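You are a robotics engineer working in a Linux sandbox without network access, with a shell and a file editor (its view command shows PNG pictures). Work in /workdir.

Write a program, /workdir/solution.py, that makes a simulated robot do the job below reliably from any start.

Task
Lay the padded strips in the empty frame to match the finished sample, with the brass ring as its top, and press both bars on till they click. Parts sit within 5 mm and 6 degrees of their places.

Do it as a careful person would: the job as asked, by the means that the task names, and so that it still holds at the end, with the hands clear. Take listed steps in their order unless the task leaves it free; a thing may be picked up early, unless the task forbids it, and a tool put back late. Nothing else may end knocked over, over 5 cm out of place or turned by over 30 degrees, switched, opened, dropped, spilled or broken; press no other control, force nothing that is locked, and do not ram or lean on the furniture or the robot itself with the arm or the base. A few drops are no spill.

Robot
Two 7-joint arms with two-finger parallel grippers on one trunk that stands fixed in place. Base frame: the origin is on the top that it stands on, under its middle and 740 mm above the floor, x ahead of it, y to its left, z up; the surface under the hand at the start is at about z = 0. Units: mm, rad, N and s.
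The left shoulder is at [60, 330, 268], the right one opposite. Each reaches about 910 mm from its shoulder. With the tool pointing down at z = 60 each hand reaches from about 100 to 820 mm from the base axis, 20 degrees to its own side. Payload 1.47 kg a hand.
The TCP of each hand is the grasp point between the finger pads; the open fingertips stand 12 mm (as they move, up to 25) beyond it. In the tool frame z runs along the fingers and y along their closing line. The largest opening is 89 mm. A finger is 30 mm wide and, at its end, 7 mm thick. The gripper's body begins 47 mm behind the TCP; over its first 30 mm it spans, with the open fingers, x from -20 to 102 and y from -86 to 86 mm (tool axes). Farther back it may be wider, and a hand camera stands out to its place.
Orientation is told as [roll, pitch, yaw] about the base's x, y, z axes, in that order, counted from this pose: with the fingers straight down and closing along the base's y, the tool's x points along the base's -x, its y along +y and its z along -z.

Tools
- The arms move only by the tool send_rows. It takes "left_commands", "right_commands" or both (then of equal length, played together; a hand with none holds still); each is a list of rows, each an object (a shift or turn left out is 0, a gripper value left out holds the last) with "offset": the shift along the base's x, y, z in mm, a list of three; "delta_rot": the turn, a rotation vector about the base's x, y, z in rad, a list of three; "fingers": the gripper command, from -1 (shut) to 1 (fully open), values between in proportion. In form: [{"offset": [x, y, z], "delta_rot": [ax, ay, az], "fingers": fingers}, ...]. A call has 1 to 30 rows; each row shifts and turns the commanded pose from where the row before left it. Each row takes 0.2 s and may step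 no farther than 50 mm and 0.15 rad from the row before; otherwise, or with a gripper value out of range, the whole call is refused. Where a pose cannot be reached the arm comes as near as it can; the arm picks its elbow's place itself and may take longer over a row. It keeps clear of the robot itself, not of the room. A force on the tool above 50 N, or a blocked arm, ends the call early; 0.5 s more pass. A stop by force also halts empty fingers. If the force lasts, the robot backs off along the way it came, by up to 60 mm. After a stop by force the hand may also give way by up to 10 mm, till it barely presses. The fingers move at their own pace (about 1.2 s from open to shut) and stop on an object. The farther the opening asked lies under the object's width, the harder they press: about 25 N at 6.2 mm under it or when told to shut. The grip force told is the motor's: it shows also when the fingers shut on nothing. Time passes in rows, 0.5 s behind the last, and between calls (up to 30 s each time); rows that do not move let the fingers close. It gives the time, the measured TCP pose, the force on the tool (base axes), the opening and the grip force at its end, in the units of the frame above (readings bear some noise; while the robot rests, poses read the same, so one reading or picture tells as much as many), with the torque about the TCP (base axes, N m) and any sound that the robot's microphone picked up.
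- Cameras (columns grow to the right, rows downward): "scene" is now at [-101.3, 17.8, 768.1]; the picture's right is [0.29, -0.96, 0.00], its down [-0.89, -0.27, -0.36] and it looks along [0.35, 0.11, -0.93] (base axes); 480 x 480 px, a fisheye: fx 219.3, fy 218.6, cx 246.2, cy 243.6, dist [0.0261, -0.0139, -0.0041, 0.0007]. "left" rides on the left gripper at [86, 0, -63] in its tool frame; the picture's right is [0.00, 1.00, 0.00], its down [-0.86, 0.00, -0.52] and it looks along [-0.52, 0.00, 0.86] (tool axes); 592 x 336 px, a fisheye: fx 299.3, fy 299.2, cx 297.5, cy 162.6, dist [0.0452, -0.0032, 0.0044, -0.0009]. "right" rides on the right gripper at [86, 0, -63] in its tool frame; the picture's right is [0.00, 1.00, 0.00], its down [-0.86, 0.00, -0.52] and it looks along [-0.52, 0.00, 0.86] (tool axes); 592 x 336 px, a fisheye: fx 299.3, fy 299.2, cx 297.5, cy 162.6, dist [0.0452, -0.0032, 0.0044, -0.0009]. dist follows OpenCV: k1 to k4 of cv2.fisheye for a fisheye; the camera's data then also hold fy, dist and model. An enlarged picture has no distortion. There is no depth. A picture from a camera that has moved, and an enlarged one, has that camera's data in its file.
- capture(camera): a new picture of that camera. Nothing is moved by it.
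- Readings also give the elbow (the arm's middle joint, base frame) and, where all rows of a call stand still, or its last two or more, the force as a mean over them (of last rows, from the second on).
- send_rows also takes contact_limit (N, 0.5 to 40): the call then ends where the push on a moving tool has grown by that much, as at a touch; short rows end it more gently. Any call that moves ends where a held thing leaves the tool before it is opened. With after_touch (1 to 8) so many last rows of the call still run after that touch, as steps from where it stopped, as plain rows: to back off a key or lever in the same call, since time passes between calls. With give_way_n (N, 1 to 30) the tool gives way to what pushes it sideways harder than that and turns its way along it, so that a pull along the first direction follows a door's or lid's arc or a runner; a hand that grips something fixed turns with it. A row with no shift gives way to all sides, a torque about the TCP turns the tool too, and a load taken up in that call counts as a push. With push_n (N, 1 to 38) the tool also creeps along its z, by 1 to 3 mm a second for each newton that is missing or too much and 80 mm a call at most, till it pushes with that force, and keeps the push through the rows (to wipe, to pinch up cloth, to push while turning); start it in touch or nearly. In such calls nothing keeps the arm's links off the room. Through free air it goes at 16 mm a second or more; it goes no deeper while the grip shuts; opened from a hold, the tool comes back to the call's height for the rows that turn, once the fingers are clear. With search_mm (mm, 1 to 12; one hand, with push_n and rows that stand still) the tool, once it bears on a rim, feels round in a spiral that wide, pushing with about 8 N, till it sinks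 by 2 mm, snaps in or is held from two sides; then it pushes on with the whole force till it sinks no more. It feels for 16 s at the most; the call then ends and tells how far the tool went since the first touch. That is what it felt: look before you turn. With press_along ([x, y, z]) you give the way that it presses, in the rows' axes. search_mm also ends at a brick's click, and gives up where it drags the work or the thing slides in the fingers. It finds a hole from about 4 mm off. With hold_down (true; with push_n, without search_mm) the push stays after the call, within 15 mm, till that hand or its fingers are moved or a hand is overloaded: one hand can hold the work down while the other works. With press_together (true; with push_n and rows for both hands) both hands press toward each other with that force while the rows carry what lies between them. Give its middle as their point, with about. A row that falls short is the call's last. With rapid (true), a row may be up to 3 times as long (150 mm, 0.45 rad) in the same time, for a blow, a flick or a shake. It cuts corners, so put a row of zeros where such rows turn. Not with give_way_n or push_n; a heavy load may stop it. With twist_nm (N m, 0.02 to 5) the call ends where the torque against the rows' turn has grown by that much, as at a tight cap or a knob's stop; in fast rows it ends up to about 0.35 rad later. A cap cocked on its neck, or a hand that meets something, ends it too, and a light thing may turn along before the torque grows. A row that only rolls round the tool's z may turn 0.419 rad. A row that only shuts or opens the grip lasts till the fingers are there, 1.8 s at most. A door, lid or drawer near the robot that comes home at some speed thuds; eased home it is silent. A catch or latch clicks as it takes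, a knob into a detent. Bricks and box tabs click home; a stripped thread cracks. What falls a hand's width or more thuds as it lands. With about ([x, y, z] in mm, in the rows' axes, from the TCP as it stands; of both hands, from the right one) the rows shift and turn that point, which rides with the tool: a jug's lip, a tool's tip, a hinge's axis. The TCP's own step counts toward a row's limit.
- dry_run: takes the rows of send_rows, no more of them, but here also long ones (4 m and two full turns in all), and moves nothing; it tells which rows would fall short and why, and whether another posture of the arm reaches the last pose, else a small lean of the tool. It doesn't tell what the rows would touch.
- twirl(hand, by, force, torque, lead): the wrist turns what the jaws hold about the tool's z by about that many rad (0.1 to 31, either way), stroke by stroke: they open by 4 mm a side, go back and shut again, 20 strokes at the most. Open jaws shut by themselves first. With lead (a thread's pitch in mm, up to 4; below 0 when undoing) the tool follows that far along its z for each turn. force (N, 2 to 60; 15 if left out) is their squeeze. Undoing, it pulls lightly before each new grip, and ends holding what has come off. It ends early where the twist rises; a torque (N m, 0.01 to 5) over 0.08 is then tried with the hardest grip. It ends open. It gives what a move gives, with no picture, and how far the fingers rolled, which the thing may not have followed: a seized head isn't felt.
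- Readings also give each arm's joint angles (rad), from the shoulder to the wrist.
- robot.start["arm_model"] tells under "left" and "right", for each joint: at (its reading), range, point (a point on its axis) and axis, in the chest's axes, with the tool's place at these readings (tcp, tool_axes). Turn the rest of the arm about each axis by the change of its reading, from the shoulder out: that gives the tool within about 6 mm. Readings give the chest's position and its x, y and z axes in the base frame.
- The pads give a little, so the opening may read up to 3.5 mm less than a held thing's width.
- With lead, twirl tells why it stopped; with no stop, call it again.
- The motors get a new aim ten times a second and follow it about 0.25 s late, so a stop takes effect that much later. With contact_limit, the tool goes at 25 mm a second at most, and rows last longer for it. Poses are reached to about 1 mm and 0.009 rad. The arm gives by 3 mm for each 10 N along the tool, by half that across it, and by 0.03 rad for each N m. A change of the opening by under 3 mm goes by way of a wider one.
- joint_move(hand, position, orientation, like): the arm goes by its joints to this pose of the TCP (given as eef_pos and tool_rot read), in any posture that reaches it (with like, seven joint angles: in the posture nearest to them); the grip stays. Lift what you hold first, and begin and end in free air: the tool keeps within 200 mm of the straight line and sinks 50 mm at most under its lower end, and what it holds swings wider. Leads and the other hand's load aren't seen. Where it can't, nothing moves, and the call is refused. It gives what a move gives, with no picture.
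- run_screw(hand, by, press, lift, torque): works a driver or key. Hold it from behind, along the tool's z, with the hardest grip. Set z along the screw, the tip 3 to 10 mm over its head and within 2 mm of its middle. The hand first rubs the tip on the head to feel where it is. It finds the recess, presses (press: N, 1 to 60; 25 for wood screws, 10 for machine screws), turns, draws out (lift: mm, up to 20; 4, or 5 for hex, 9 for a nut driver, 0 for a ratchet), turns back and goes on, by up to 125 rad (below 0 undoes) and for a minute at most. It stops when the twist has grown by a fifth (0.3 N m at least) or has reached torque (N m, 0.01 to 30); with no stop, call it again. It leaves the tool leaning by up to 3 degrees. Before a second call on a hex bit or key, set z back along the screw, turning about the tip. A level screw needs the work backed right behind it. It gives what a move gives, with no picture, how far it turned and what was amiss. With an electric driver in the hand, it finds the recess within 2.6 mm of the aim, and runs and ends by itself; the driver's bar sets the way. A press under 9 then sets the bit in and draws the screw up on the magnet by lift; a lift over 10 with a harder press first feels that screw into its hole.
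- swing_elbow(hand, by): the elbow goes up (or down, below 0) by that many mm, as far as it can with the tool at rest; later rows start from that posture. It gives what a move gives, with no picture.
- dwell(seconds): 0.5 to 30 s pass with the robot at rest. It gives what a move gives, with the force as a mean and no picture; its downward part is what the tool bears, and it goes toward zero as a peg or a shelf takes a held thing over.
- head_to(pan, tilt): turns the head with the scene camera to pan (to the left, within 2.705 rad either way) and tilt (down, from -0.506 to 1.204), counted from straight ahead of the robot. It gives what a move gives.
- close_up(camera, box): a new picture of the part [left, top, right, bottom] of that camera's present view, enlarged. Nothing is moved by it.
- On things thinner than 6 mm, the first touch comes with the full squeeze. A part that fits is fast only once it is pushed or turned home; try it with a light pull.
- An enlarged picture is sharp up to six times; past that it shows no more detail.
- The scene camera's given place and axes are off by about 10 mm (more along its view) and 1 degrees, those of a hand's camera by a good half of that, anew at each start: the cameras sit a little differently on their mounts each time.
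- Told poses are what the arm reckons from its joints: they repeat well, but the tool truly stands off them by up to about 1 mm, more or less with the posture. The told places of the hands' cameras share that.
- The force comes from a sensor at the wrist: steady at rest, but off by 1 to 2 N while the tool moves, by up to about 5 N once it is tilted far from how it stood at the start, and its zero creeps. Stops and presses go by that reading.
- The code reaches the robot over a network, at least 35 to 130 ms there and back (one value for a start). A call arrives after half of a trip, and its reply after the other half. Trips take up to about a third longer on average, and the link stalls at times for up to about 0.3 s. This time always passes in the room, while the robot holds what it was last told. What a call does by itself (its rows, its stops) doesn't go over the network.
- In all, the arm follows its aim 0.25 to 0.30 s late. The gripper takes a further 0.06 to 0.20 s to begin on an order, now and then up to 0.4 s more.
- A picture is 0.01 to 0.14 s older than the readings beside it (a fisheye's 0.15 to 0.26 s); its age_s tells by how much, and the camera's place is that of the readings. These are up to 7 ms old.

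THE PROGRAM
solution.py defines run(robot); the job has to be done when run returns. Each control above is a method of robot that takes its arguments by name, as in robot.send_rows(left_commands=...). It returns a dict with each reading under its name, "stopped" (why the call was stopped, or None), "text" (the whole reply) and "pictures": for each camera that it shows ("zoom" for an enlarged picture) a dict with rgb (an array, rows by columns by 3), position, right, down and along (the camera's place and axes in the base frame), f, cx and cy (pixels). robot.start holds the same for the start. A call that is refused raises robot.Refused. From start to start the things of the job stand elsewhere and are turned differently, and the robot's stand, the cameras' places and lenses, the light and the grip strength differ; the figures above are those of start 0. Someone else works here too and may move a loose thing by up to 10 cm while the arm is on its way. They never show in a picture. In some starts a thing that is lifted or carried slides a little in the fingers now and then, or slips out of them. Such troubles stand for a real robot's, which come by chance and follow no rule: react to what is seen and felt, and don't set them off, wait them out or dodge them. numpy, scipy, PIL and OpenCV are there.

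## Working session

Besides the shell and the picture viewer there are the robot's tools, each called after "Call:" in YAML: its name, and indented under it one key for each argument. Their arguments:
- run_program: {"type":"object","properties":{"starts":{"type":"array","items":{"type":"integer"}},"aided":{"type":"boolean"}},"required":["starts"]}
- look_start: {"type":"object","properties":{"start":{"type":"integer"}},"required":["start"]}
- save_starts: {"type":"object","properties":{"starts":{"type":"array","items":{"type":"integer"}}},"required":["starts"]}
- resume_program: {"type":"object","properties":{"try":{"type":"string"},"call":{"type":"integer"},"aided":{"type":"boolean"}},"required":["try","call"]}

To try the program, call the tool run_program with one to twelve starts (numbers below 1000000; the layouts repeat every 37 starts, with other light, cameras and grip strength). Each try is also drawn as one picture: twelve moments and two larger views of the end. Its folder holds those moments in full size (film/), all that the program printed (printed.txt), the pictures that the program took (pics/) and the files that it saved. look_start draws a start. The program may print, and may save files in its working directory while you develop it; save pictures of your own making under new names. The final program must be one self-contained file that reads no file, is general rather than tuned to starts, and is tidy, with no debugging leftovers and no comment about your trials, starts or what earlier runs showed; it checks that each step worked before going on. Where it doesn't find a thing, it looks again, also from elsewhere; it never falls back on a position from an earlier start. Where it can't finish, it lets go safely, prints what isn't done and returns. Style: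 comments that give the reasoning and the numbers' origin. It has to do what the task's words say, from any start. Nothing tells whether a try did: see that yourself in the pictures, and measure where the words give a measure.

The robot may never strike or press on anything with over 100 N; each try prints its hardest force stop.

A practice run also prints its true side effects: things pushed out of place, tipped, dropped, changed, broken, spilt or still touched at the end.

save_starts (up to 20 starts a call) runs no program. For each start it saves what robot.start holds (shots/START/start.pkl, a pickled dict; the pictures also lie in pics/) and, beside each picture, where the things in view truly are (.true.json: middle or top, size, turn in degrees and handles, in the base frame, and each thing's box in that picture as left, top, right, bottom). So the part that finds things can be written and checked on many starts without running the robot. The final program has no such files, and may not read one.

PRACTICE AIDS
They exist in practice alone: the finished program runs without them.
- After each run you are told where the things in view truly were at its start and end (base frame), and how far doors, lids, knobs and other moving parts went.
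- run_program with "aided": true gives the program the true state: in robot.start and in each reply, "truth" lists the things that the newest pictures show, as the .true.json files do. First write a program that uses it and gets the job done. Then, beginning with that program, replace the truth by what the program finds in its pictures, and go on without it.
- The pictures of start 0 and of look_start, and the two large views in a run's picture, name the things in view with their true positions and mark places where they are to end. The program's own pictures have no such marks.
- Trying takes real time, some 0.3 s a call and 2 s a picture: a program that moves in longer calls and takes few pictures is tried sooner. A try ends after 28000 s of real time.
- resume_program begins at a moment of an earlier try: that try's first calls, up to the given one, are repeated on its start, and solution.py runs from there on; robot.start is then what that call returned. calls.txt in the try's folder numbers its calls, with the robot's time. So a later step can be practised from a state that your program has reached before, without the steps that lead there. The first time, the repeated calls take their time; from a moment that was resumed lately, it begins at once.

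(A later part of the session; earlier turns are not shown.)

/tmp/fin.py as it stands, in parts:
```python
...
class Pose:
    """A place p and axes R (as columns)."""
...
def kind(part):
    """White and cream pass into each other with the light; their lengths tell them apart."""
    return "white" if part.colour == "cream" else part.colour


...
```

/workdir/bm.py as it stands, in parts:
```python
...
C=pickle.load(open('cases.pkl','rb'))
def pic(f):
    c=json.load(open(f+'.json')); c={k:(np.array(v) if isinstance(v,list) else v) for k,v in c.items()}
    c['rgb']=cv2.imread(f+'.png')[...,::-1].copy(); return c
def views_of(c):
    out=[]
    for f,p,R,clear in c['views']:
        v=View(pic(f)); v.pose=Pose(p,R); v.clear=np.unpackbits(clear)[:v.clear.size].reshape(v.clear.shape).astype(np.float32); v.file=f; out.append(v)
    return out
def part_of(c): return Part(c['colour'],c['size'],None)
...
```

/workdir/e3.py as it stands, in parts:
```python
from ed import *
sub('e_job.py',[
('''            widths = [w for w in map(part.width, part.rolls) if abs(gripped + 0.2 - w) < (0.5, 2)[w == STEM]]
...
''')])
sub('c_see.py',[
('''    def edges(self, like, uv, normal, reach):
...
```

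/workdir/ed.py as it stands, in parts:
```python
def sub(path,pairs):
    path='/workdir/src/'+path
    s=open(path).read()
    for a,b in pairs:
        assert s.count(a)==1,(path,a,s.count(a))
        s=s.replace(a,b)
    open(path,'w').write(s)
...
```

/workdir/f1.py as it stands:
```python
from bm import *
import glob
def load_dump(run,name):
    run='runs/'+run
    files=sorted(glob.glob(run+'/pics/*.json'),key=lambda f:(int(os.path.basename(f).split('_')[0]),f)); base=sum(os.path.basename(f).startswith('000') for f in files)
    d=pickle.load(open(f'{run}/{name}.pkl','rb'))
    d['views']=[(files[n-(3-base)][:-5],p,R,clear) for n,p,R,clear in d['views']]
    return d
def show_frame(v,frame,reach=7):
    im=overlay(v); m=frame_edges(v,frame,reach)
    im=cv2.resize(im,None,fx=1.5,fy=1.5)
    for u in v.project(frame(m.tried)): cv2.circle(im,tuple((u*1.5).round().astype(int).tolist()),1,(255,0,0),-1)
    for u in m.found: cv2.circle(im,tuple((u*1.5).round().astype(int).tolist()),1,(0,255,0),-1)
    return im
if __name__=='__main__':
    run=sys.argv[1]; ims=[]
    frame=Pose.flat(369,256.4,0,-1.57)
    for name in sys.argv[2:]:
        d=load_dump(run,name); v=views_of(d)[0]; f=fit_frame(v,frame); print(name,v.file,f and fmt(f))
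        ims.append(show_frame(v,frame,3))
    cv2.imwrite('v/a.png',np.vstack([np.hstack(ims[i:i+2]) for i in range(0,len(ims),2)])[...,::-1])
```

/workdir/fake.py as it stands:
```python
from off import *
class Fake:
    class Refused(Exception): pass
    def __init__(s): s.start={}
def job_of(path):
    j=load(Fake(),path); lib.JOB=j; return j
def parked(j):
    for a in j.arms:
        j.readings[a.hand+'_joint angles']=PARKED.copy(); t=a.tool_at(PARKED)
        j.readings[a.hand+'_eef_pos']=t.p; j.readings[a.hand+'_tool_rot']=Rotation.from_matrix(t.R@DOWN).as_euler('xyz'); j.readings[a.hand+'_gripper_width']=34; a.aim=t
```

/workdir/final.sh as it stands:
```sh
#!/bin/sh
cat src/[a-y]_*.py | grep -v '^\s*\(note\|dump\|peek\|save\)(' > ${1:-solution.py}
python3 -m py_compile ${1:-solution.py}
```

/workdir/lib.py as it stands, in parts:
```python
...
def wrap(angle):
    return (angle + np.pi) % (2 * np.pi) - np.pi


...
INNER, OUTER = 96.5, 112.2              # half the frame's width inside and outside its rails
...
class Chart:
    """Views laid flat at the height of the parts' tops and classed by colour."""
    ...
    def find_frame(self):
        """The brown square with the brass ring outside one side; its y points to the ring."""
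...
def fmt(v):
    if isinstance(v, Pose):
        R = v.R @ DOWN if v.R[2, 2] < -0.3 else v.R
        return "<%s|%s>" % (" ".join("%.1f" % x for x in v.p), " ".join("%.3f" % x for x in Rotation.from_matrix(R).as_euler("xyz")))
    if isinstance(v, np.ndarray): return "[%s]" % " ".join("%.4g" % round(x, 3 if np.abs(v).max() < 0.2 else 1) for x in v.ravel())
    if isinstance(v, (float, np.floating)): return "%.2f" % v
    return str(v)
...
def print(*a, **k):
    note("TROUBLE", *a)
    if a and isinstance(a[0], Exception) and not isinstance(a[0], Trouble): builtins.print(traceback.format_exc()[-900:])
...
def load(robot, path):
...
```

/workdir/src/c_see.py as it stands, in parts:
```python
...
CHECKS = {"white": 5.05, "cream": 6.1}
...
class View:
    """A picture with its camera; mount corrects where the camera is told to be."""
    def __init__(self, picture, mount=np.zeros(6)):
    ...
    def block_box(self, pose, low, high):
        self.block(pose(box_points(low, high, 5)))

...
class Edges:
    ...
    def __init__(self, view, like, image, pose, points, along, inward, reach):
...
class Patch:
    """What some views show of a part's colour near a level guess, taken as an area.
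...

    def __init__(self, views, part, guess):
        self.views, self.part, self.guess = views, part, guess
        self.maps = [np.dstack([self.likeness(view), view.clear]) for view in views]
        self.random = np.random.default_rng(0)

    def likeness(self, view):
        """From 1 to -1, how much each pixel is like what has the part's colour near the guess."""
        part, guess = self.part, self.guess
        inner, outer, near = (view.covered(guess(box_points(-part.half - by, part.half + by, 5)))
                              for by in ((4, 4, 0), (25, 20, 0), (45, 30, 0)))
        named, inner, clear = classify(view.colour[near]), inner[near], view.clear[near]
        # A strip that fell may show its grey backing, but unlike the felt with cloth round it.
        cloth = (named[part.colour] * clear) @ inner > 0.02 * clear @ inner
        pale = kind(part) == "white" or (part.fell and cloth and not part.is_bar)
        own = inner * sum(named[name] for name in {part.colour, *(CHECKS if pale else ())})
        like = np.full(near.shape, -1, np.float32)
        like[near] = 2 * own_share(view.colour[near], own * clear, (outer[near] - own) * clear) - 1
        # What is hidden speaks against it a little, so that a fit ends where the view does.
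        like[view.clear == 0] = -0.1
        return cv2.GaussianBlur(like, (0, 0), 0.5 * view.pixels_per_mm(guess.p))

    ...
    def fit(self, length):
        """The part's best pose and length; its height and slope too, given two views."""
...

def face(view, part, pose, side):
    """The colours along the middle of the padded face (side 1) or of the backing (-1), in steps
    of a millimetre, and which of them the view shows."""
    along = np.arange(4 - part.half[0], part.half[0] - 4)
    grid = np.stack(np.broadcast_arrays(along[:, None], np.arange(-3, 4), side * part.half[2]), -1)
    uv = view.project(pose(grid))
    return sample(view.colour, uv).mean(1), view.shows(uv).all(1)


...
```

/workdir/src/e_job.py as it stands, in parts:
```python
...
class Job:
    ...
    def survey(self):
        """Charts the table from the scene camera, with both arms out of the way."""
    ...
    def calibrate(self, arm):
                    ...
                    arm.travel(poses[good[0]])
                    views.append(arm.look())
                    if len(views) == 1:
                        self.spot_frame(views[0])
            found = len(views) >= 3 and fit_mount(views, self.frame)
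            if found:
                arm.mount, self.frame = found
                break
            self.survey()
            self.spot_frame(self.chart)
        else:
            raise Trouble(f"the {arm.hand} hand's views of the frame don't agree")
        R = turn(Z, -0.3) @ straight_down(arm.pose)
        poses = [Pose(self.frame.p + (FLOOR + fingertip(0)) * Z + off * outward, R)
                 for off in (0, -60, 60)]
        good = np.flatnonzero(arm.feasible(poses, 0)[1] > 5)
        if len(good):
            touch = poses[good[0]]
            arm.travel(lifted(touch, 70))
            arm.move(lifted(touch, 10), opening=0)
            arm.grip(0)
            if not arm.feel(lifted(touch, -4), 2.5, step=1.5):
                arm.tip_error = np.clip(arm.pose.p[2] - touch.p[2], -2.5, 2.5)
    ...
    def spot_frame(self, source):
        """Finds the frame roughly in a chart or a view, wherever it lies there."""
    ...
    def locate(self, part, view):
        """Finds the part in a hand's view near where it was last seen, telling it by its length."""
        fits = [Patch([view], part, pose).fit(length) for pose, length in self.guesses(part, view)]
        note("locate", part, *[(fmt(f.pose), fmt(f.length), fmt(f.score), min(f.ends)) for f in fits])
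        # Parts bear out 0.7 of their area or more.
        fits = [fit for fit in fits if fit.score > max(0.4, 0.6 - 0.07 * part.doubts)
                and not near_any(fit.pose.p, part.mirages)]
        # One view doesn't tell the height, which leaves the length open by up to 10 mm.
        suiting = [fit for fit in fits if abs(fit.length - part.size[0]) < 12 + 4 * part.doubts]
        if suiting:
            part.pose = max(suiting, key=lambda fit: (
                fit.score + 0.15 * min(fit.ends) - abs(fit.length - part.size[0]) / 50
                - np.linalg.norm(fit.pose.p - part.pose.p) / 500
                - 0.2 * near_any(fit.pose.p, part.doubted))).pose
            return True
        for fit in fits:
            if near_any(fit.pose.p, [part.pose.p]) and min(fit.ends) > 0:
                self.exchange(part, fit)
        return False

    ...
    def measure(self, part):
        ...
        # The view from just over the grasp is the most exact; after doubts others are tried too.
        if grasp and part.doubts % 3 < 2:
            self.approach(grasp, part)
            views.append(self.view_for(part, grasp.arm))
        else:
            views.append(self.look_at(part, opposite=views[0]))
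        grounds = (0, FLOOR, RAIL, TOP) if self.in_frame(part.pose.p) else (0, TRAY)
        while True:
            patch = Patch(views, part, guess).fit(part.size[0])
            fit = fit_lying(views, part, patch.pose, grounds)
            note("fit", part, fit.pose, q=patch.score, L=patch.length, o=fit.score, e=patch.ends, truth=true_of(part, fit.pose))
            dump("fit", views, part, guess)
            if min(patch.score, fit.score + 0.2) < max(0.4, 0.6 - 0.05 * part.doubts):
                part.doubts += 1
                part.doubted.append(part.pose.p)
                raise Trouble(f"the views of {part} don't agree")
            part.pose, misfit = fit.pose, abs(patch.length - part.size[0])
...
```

```bash
cd /workdir && cat > /tmp/e.py <<'E'
from ed import *
sub('c_see.py',[("""    def __init__(self, views, part, guess):
        self.views, self.part, self.guess = views, part, guess
""","""    def __init__(self, views, part, guess, with_backing):
        self.views, self.part, self.guess, self.with_backing = views, part, guess, with_backing
"""),("""        # A strip that fell may show its grey backing, but unlike the felt with cloth round it.
        cloth = (named[part.colour] * clear) @ inner > 0.02 * clear @ inner
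        pale = kind(part) == "white" or (part.fell and cloth and not part.is_bar)
""","""        # Round a grey backing a fifteenth or more is cloth; round the grey felt none is.
        cloth = (named[part.colour] * clear) @ inner > 0.02 * clear @ inner
        pale = part.colour in CHECKS or (self.with_backing and cloth)
"""),("""def face(view, part, pose, side):
""","""def fit_patch(views, part, guess, length):
    \"\"\"The better fit: to the part's own colour or, if a strip fell, to that with its backing's.\"\"\"
    may_show = part.fell and not part.is_bar and part.colour not in CHECKS
    return max((Patch(views, part, guess, backing).fit(length) for backing in {False, may_show}),
               key=lambda fit: fit.score)


def face(view, part, pose, side):
""")])
sub('e_job.py',[("Patch([view], part, pose).fit(length)","fit_patch([view], part, pose, length)"),("Patch(views, part, guess).fit(part.size[0])","fit_patch(views, part, guess, part.size[0])")])
E
PYTHONPATH=. python3 /tmp/e.py && ./build.sh r1.py && grep -n "Patch(" src/*.py && cat > k6.py <<'E'
from f1 import *
cases=[(f'{run} {name}',load_dump(run,'d%03d_fit'%name)) for run,name in [('035_start73',771),('035_start73',774),('035_start73',813),('035_start73',816),('036_start82',758),('045_start223',807),('045_start223',657),('045_start223',709) ] if os.path.exists(f'runs/{run}/d{name:03d}_fit.pkl')]+[('501',C[501]),('502',C[502])]
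for name,d in cases:
    part=part_of(d); part.fell=True; V=views_of(d)
    f=fit_patch(V,part,Pose(*d['guess']),part.size[0]); print(name,len(V),fmt(f.pose),round(f.score,2),round(f.length),part.size[0])
E
OMP_NUM_THREADS=1 python3 k6.py; ./final.sh /tmp/fin.py && python3 tst.py /tmp/fin.py; awk 'length>100' /tmp/fin.py; wc -l /tmp/fin.py; cat tst.py
```

```text
src/c_see.py:411:    return max((Patch(views, part, guess, backing).fit(length) for backing in {False, may_show}),
035_start73 771 2 <374.8 197.3 32.4|-0.000 -0.040 0.036> 0.85 31 32.0
035_start73 774 3 <374.5 197.6 32.9|0.000 0.030 0.006> 0.86 30 32.0
035_start73 813 2 <373.5 199.1 35.6|0.001 -0.045 3.103> 0.83 26 32.0
035_start73 816 3 <373.8 198.4 34.8|0.000 0.065 -3.117> 0.78 29 32.0
036_start82 758 2 <351.9 168.8 32.5|-0.001 -0.047 1.569> 0.78 113 112.0
045_start223 807 2 <298.8 -79.3 17.6|-0.000 -0.001 1.668> 0.96 173 172.0
045_start223 657 2 <352.5 320.7 -11.3|0.002 -0.127 -0.054> -0.93 42 172.0
045_start223 709 2 <420.5 255.6 7.3|0.001 -0.021 1.612> -0.78 11 172.0
501 2 <622.5 -469.2 12.3|-0.057 -0.006 -0.397> 0.79 131 132.0
502 2 <624.2 -469.7 11.7|-0.062 0.012 -0.390> 0.79 133 132.0
undefined set()
unused ['_', '__call__', '__init__', '__matmul__', '__str__', 'run']
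unused attrs []
2578 /tmp/fin.py
# smoke test of the rarely used branches' syntax: names used but never defined
import ast,builtins,sys
src=open(sys.argv[1] if len(sys.argv)>1 else 'solution.py').read(); tree=ast.parse(src)
defined=set(dir(builtins))
for n in ast.walk(tree):
    if isinstance(n,(ast.FunctionDef,ast.ClassDef)): defined.add(n.name)
    elif isinstance(n,ast.Name) and isinstance(n.ctx,ast.Store): defined.add(n.id)
    elif isinstance(n,ast.arg): defined.add(n.arg)
    elif isinstance(n,ast.alias): defined.add((n.asname or n.name).split('.')[0])
    elif isinstance(n,ast.ExceptHandler) and n.name: defined.add(n.name)
used={n.id for n in ast.walk(tree) if isinstance(n,ast.Name) and isinstance(n.ctx,ast.Load)}
print('undefined',used-defined)
attrs={n.attr for n in ast.walk(tree) if isinstance(n,ast.Attribute) and isinstance(n.ctx,ast.Load)}
print('unused',sorted(d for d in defined-set(dir(builtins))-used-attrs))
print('unused attrs',sorted({n.attr for n in ast.walk(tree) if isinstance(n,ast.Attribute) and isinstance(n.ctx,ast.Store)}-attrs))
```

```bash
cd /workdir && cat > /tmp/e.py <<'E'
from ed import *
sub('e_job.py',[("""        self.survey()
        loose = [p for p in self.parts if not p.done and (
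""","""        self.survey()
        # A hand has measured the frame more exactly, unless someone has moved it since.
        measured = self.frame
        if self.spot_frame(self.chart) and np.linalg.norm(self.frame.p - measured.p) < 20:
            self.frame = measured
        loose = [p for p in self.parts if not p.done and (
""")])
E
PYTHONPATH=. python3 /tmp/e.py && ./build.sh r1.py && cat m5.py | head -40; ls runs/045_start223/pics | grep zoom | grep png | tr '\n' ' '; cat off.py | head -30
```

```text
from k1 import *
j=replay(sys.argv[1]); j.spot_frame(j.chart); ch=j.chart
for f in j.furniture: print(fmt(f[0]),np.round(f[1]),np.round(f[2]))
rgb=np.zeros(ch.points.shape,np.float32)
for i,v in enumerate(ch.views):
    m=(ch.source==i)&ch.seen; rgb[m]=sample(v.rgb,v.project(ch.points))[m]
a=rgb.copy(); a[~j.free_table(ch.points)]*=0.6
b=rgb*0.4; b[ch.like['white']>0.4]=(255,255,255); b[~j.free_table(ch.points)]*=0.5
for bl in j.blobs(ch,'white'): print(fmt(bl.pose),round(bl.length),bl.cut)
im=np.vstack([a[::-1,::-1],b[::-1,::-1]]).astype(np.uint8)
cv2.imwrite('v/a.png',cv2.resize(im,None,fx=1.8,fy=1.8)[...,::-1])
007_zoom.png 008_zoom.png 009_zoom.png 010_zoom.png 067_zoom.png 068_zoom.png 069_zoom.png 070_zoom.png 071_zoom.png 072_zoom.png 606_zoom.png 607_zoom.png 608_zoom.png 856_zoom.png 857_zoom.png 858_zoom.png from lib import *
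from dev import *
import lib
CAM=Pose((86,0,-63),np.array([[0,1,0],[-0.857,0,-0.515],[-0.515,0,0.857]]).T)
def hv(run,n,w,st=None):
    st=st or pickle.load(open(f'{run}/prep.pkl','rb'))
    p=pics(run,'%03d_*'%n)[0]; h=0 if 'left' in p['file'] else 1
    v=View(p,st['arms'][h][0]); tool=v.told@CAM.inv(); y,tip=w/2,fingertip(w)
    for s, (x, thick, back) in itertools.product((1, -1), ((16, 9, -1), (16, 19, 16),(18, 30, 36), (20, 45, 52))):
        v.block_box(tool, (-x, s * (y - 0.5), -45), (x, s * (y + thick), tip - back))
    v.tool=tool
    return v
def draw(v,part,pose,like=False,size=400):
    P,A,I,O=silhouette(part,pose.inv()(v.pose.p)); L=own_colours(v,part,pose)
    m=Edges(v,L,pose,P,A,I,max(2,1.5*v.pixels_per_mm(pose.p)))
    im=v.rgb.astype(np.uint8) if not like else np.dstack([L*255]*3).astype(np.uint8)
    uv=v.project(pose(O)); lo=np.maximum(uv.min(0)-20,0).astype(int); hi=np.minimum(uv.max(0)+20,im.shape[1::-1]).astype(int)
    if (hi-lo).min()<5: return np.zeros((10,10,3),np.uint8)
    k=size/(hi-lo).max(); im=cv2.resize(im[lo[1]:hi[1],lo[0]:hi[0]],None,fx=k,fy=k,interpolation=cv2.INTER_CUBIC)
    f=lambda u:tuple(((u-lo+0.5)*k).astype(int).tolist())
    for u in v.project(pose(P)): cv2.circle(im,f(u),1,(255,0,0),-1)
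    for u in m.found: cv2.circle(im,f(u),1,(0,255,0),-1)
    return im
print=builtins.print
```

```bash
cd /workdir && cat k1.py; cat > k8.py <<'E'
# the frame in mid-job surveys against the hand's last measure
from f1 import *
from multiprocessing import Pool
def one(run):
    out=[]
    files=sorted(glob.glob(run+'/pics/*_zoom.json'),key=lambda f:int(os.path.basename(f).split('_')[0]))
    ns=[int(os.path.basename(f).split('_')[0]) for f in files]
    sts=sorted([pickle.load(open(f,'rb')) for f in glob.glob(run+'/p*.pkl')],key=lambda s:s['call'])
    if not sts: return out
    for i in range(len(ns)-2):
        if ns[i]>sts[0]['call']+15 and ns[i+2]==ns[i]+2 and ns[i]-1 not in ns:
            st=[s for s in sts if s['call']<ns[i]/1.04][-1]
            V=[View(pic(f[:-5]),st['scene_mount']) for f in files[i:i+3]]
            S=Pose(*st['sample'][1:]); F=Pose(*st['frame'][1:])
            for v in V: v.block_box(S,(-OUTER-18,-150,-50),(OUTER+18,150,20))
            f=Chart(V,(-40,-1020),(820,1020)).find_frame()
            out.append((run,ns[i],sum(p[4] for p in st['parts']),f and np.round((f[0].p-F.p)[:2],1).tolist(),f and round(float(wrap(4*(f[0].yaw-F.yaw))/4),3)))
    return out
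if __name__=='__main__':
    with Pool(2) as p:
        for o in p.map(one,sorted(glob.glob('runs/04[45]*'))):
            for r in o: print(*r)
E
OMP_NUM_THREADS=1 python3 k8.py
```

```text
# replay the survey of a run offline
from fake import *
import sys
def replay(run, nums=None):
    P=[p for p in pics("runs/"+run,"0[01]*") if not os.path.basename(p["file"]).startswith("000")]
    st=pickle.load(open('runs/042_start111/prep.pkl','rb'))['start']
    class R(Fake):
        def __init__(s): s.start=st; s.P=iter(P)
        def head_to(s,**k): pass
        dwell=head_to
        def capture(s,camera): return dict(pictures={camera:next(s.P)})
        def close_up(s,**k): return dict(pictures={'zoom':next(s.P)})
    j=Job(R()); lib.JOB=j; parked(j); j.read_the_sample(); j.survey(); return j
if __name__=='__main__':
    j=replay(sys.argv[1])
    for f in j.furniture: print(fmt(f[0]),np.round(f[1]),np.round(f[2]))
    print(j.spot_frame(j.chart),fmt(j.frame))
    ch=j.chart
    rgb=np.zeros(ch.points.shape,np.float32)
    for i,v in enumerate(ch.views):
        m=(ch.source==i)&ch.seen; rgb[m]=sample(v.rgb,v.project(ch.points))[m]
    im=np.vstack([rgb[::-1,::-1],np.dstack([ch.like['table'][::-1,::-1]*255]*3)]).astype(np.uint8)
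    cv2.imwrite('v/a.png',cv2.resize(im,None,fx=1.5,fy=1.5)[...,::-1])
    for v in ch.views:
        log=np.log(cv2.GaussianBlur(v.rgb,(0,0),0.8)+6); c=np.stack([log[...,0]-log[...,1],log[...,2]-log[...,1],log[...,1]],-1)
        print((c-v.colour)[0,0].round(3), v.rgb.shape)
runs/044_start123 237 4 [-1.2, -0.3] 0.021
runs/044_start203 324 5 [-2.1, -3.0] -0.015
runs/044_start203 337 5 [-2.1, -3.0] -0.015
runs/044_start204 270 6 [0.4, -2.0] -0.014
runs/044_start212 300 5 [0.1, -2.6] -0.016
runs/044_start213 308 6 [-0.6, -3.8] -0.009
runs/044_start214 531 15 [1.0, -3.0] 0.01
runs/044_start215 535 15 [-0.1, -1.5] -0.011
runs/044_start216 322 7 [-1.3, -0.8] 0.017
runs/044_start217 304 7 [-2.5, 0.6] 0.033
runs/044_start218 292 6 [-1.9, -2.2] -0.025
runs/044_start219 106 0 [1.2, 0.8] 0.003
runs/044_start219 296 5 [-1.1, -0.7] -0.004
runs/045_start212 267 5 [-0.2, -1.6] -0.014
runs/045_start220 147 2 [-1.3, -2.9] -0.009
runs/045_start221 584 13 [0.6, -0.4] 0.005
runs/045_start222 554 10 [-1.7, -0.1] -0.035
runs/045_start223 606 13 [0.9, -0.7] -0.004
runs/045_start223 856 15 [-0.9, -1.7] -0.015
runs/045_start224 591 14 [-0.4, -2.5] -0.001
runs/045_start225 223 3 [0.1, 1.1] -0.029
runs/045_start226 292 4 [-1.2, -0.5] 0.036
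runs/045_start227 374 7 [-0.6, -0.3] -0.023
runs/045_start228 473 12 [0.1, -1.1] -0.001
runs/045_start229 180 2 [-0.1, -5.2] -0.031
runs/045_start230 542 9 [-1.0, -1.8] -0.012
```

```bash
cd /workdir && ./final.sh && python3 tst.py solution.py; awk 'length>100' solution.py; grep -nE "note\(|dump\(|peek\(|save\(|open\(|truth|pickle" solution.py; cp solution.py /tmp/final_046.py
```

```text
undefined set()
unused ['_', '__call__', '__init__', '__matmul__', '__str__', 'run']
unused attrs []
```

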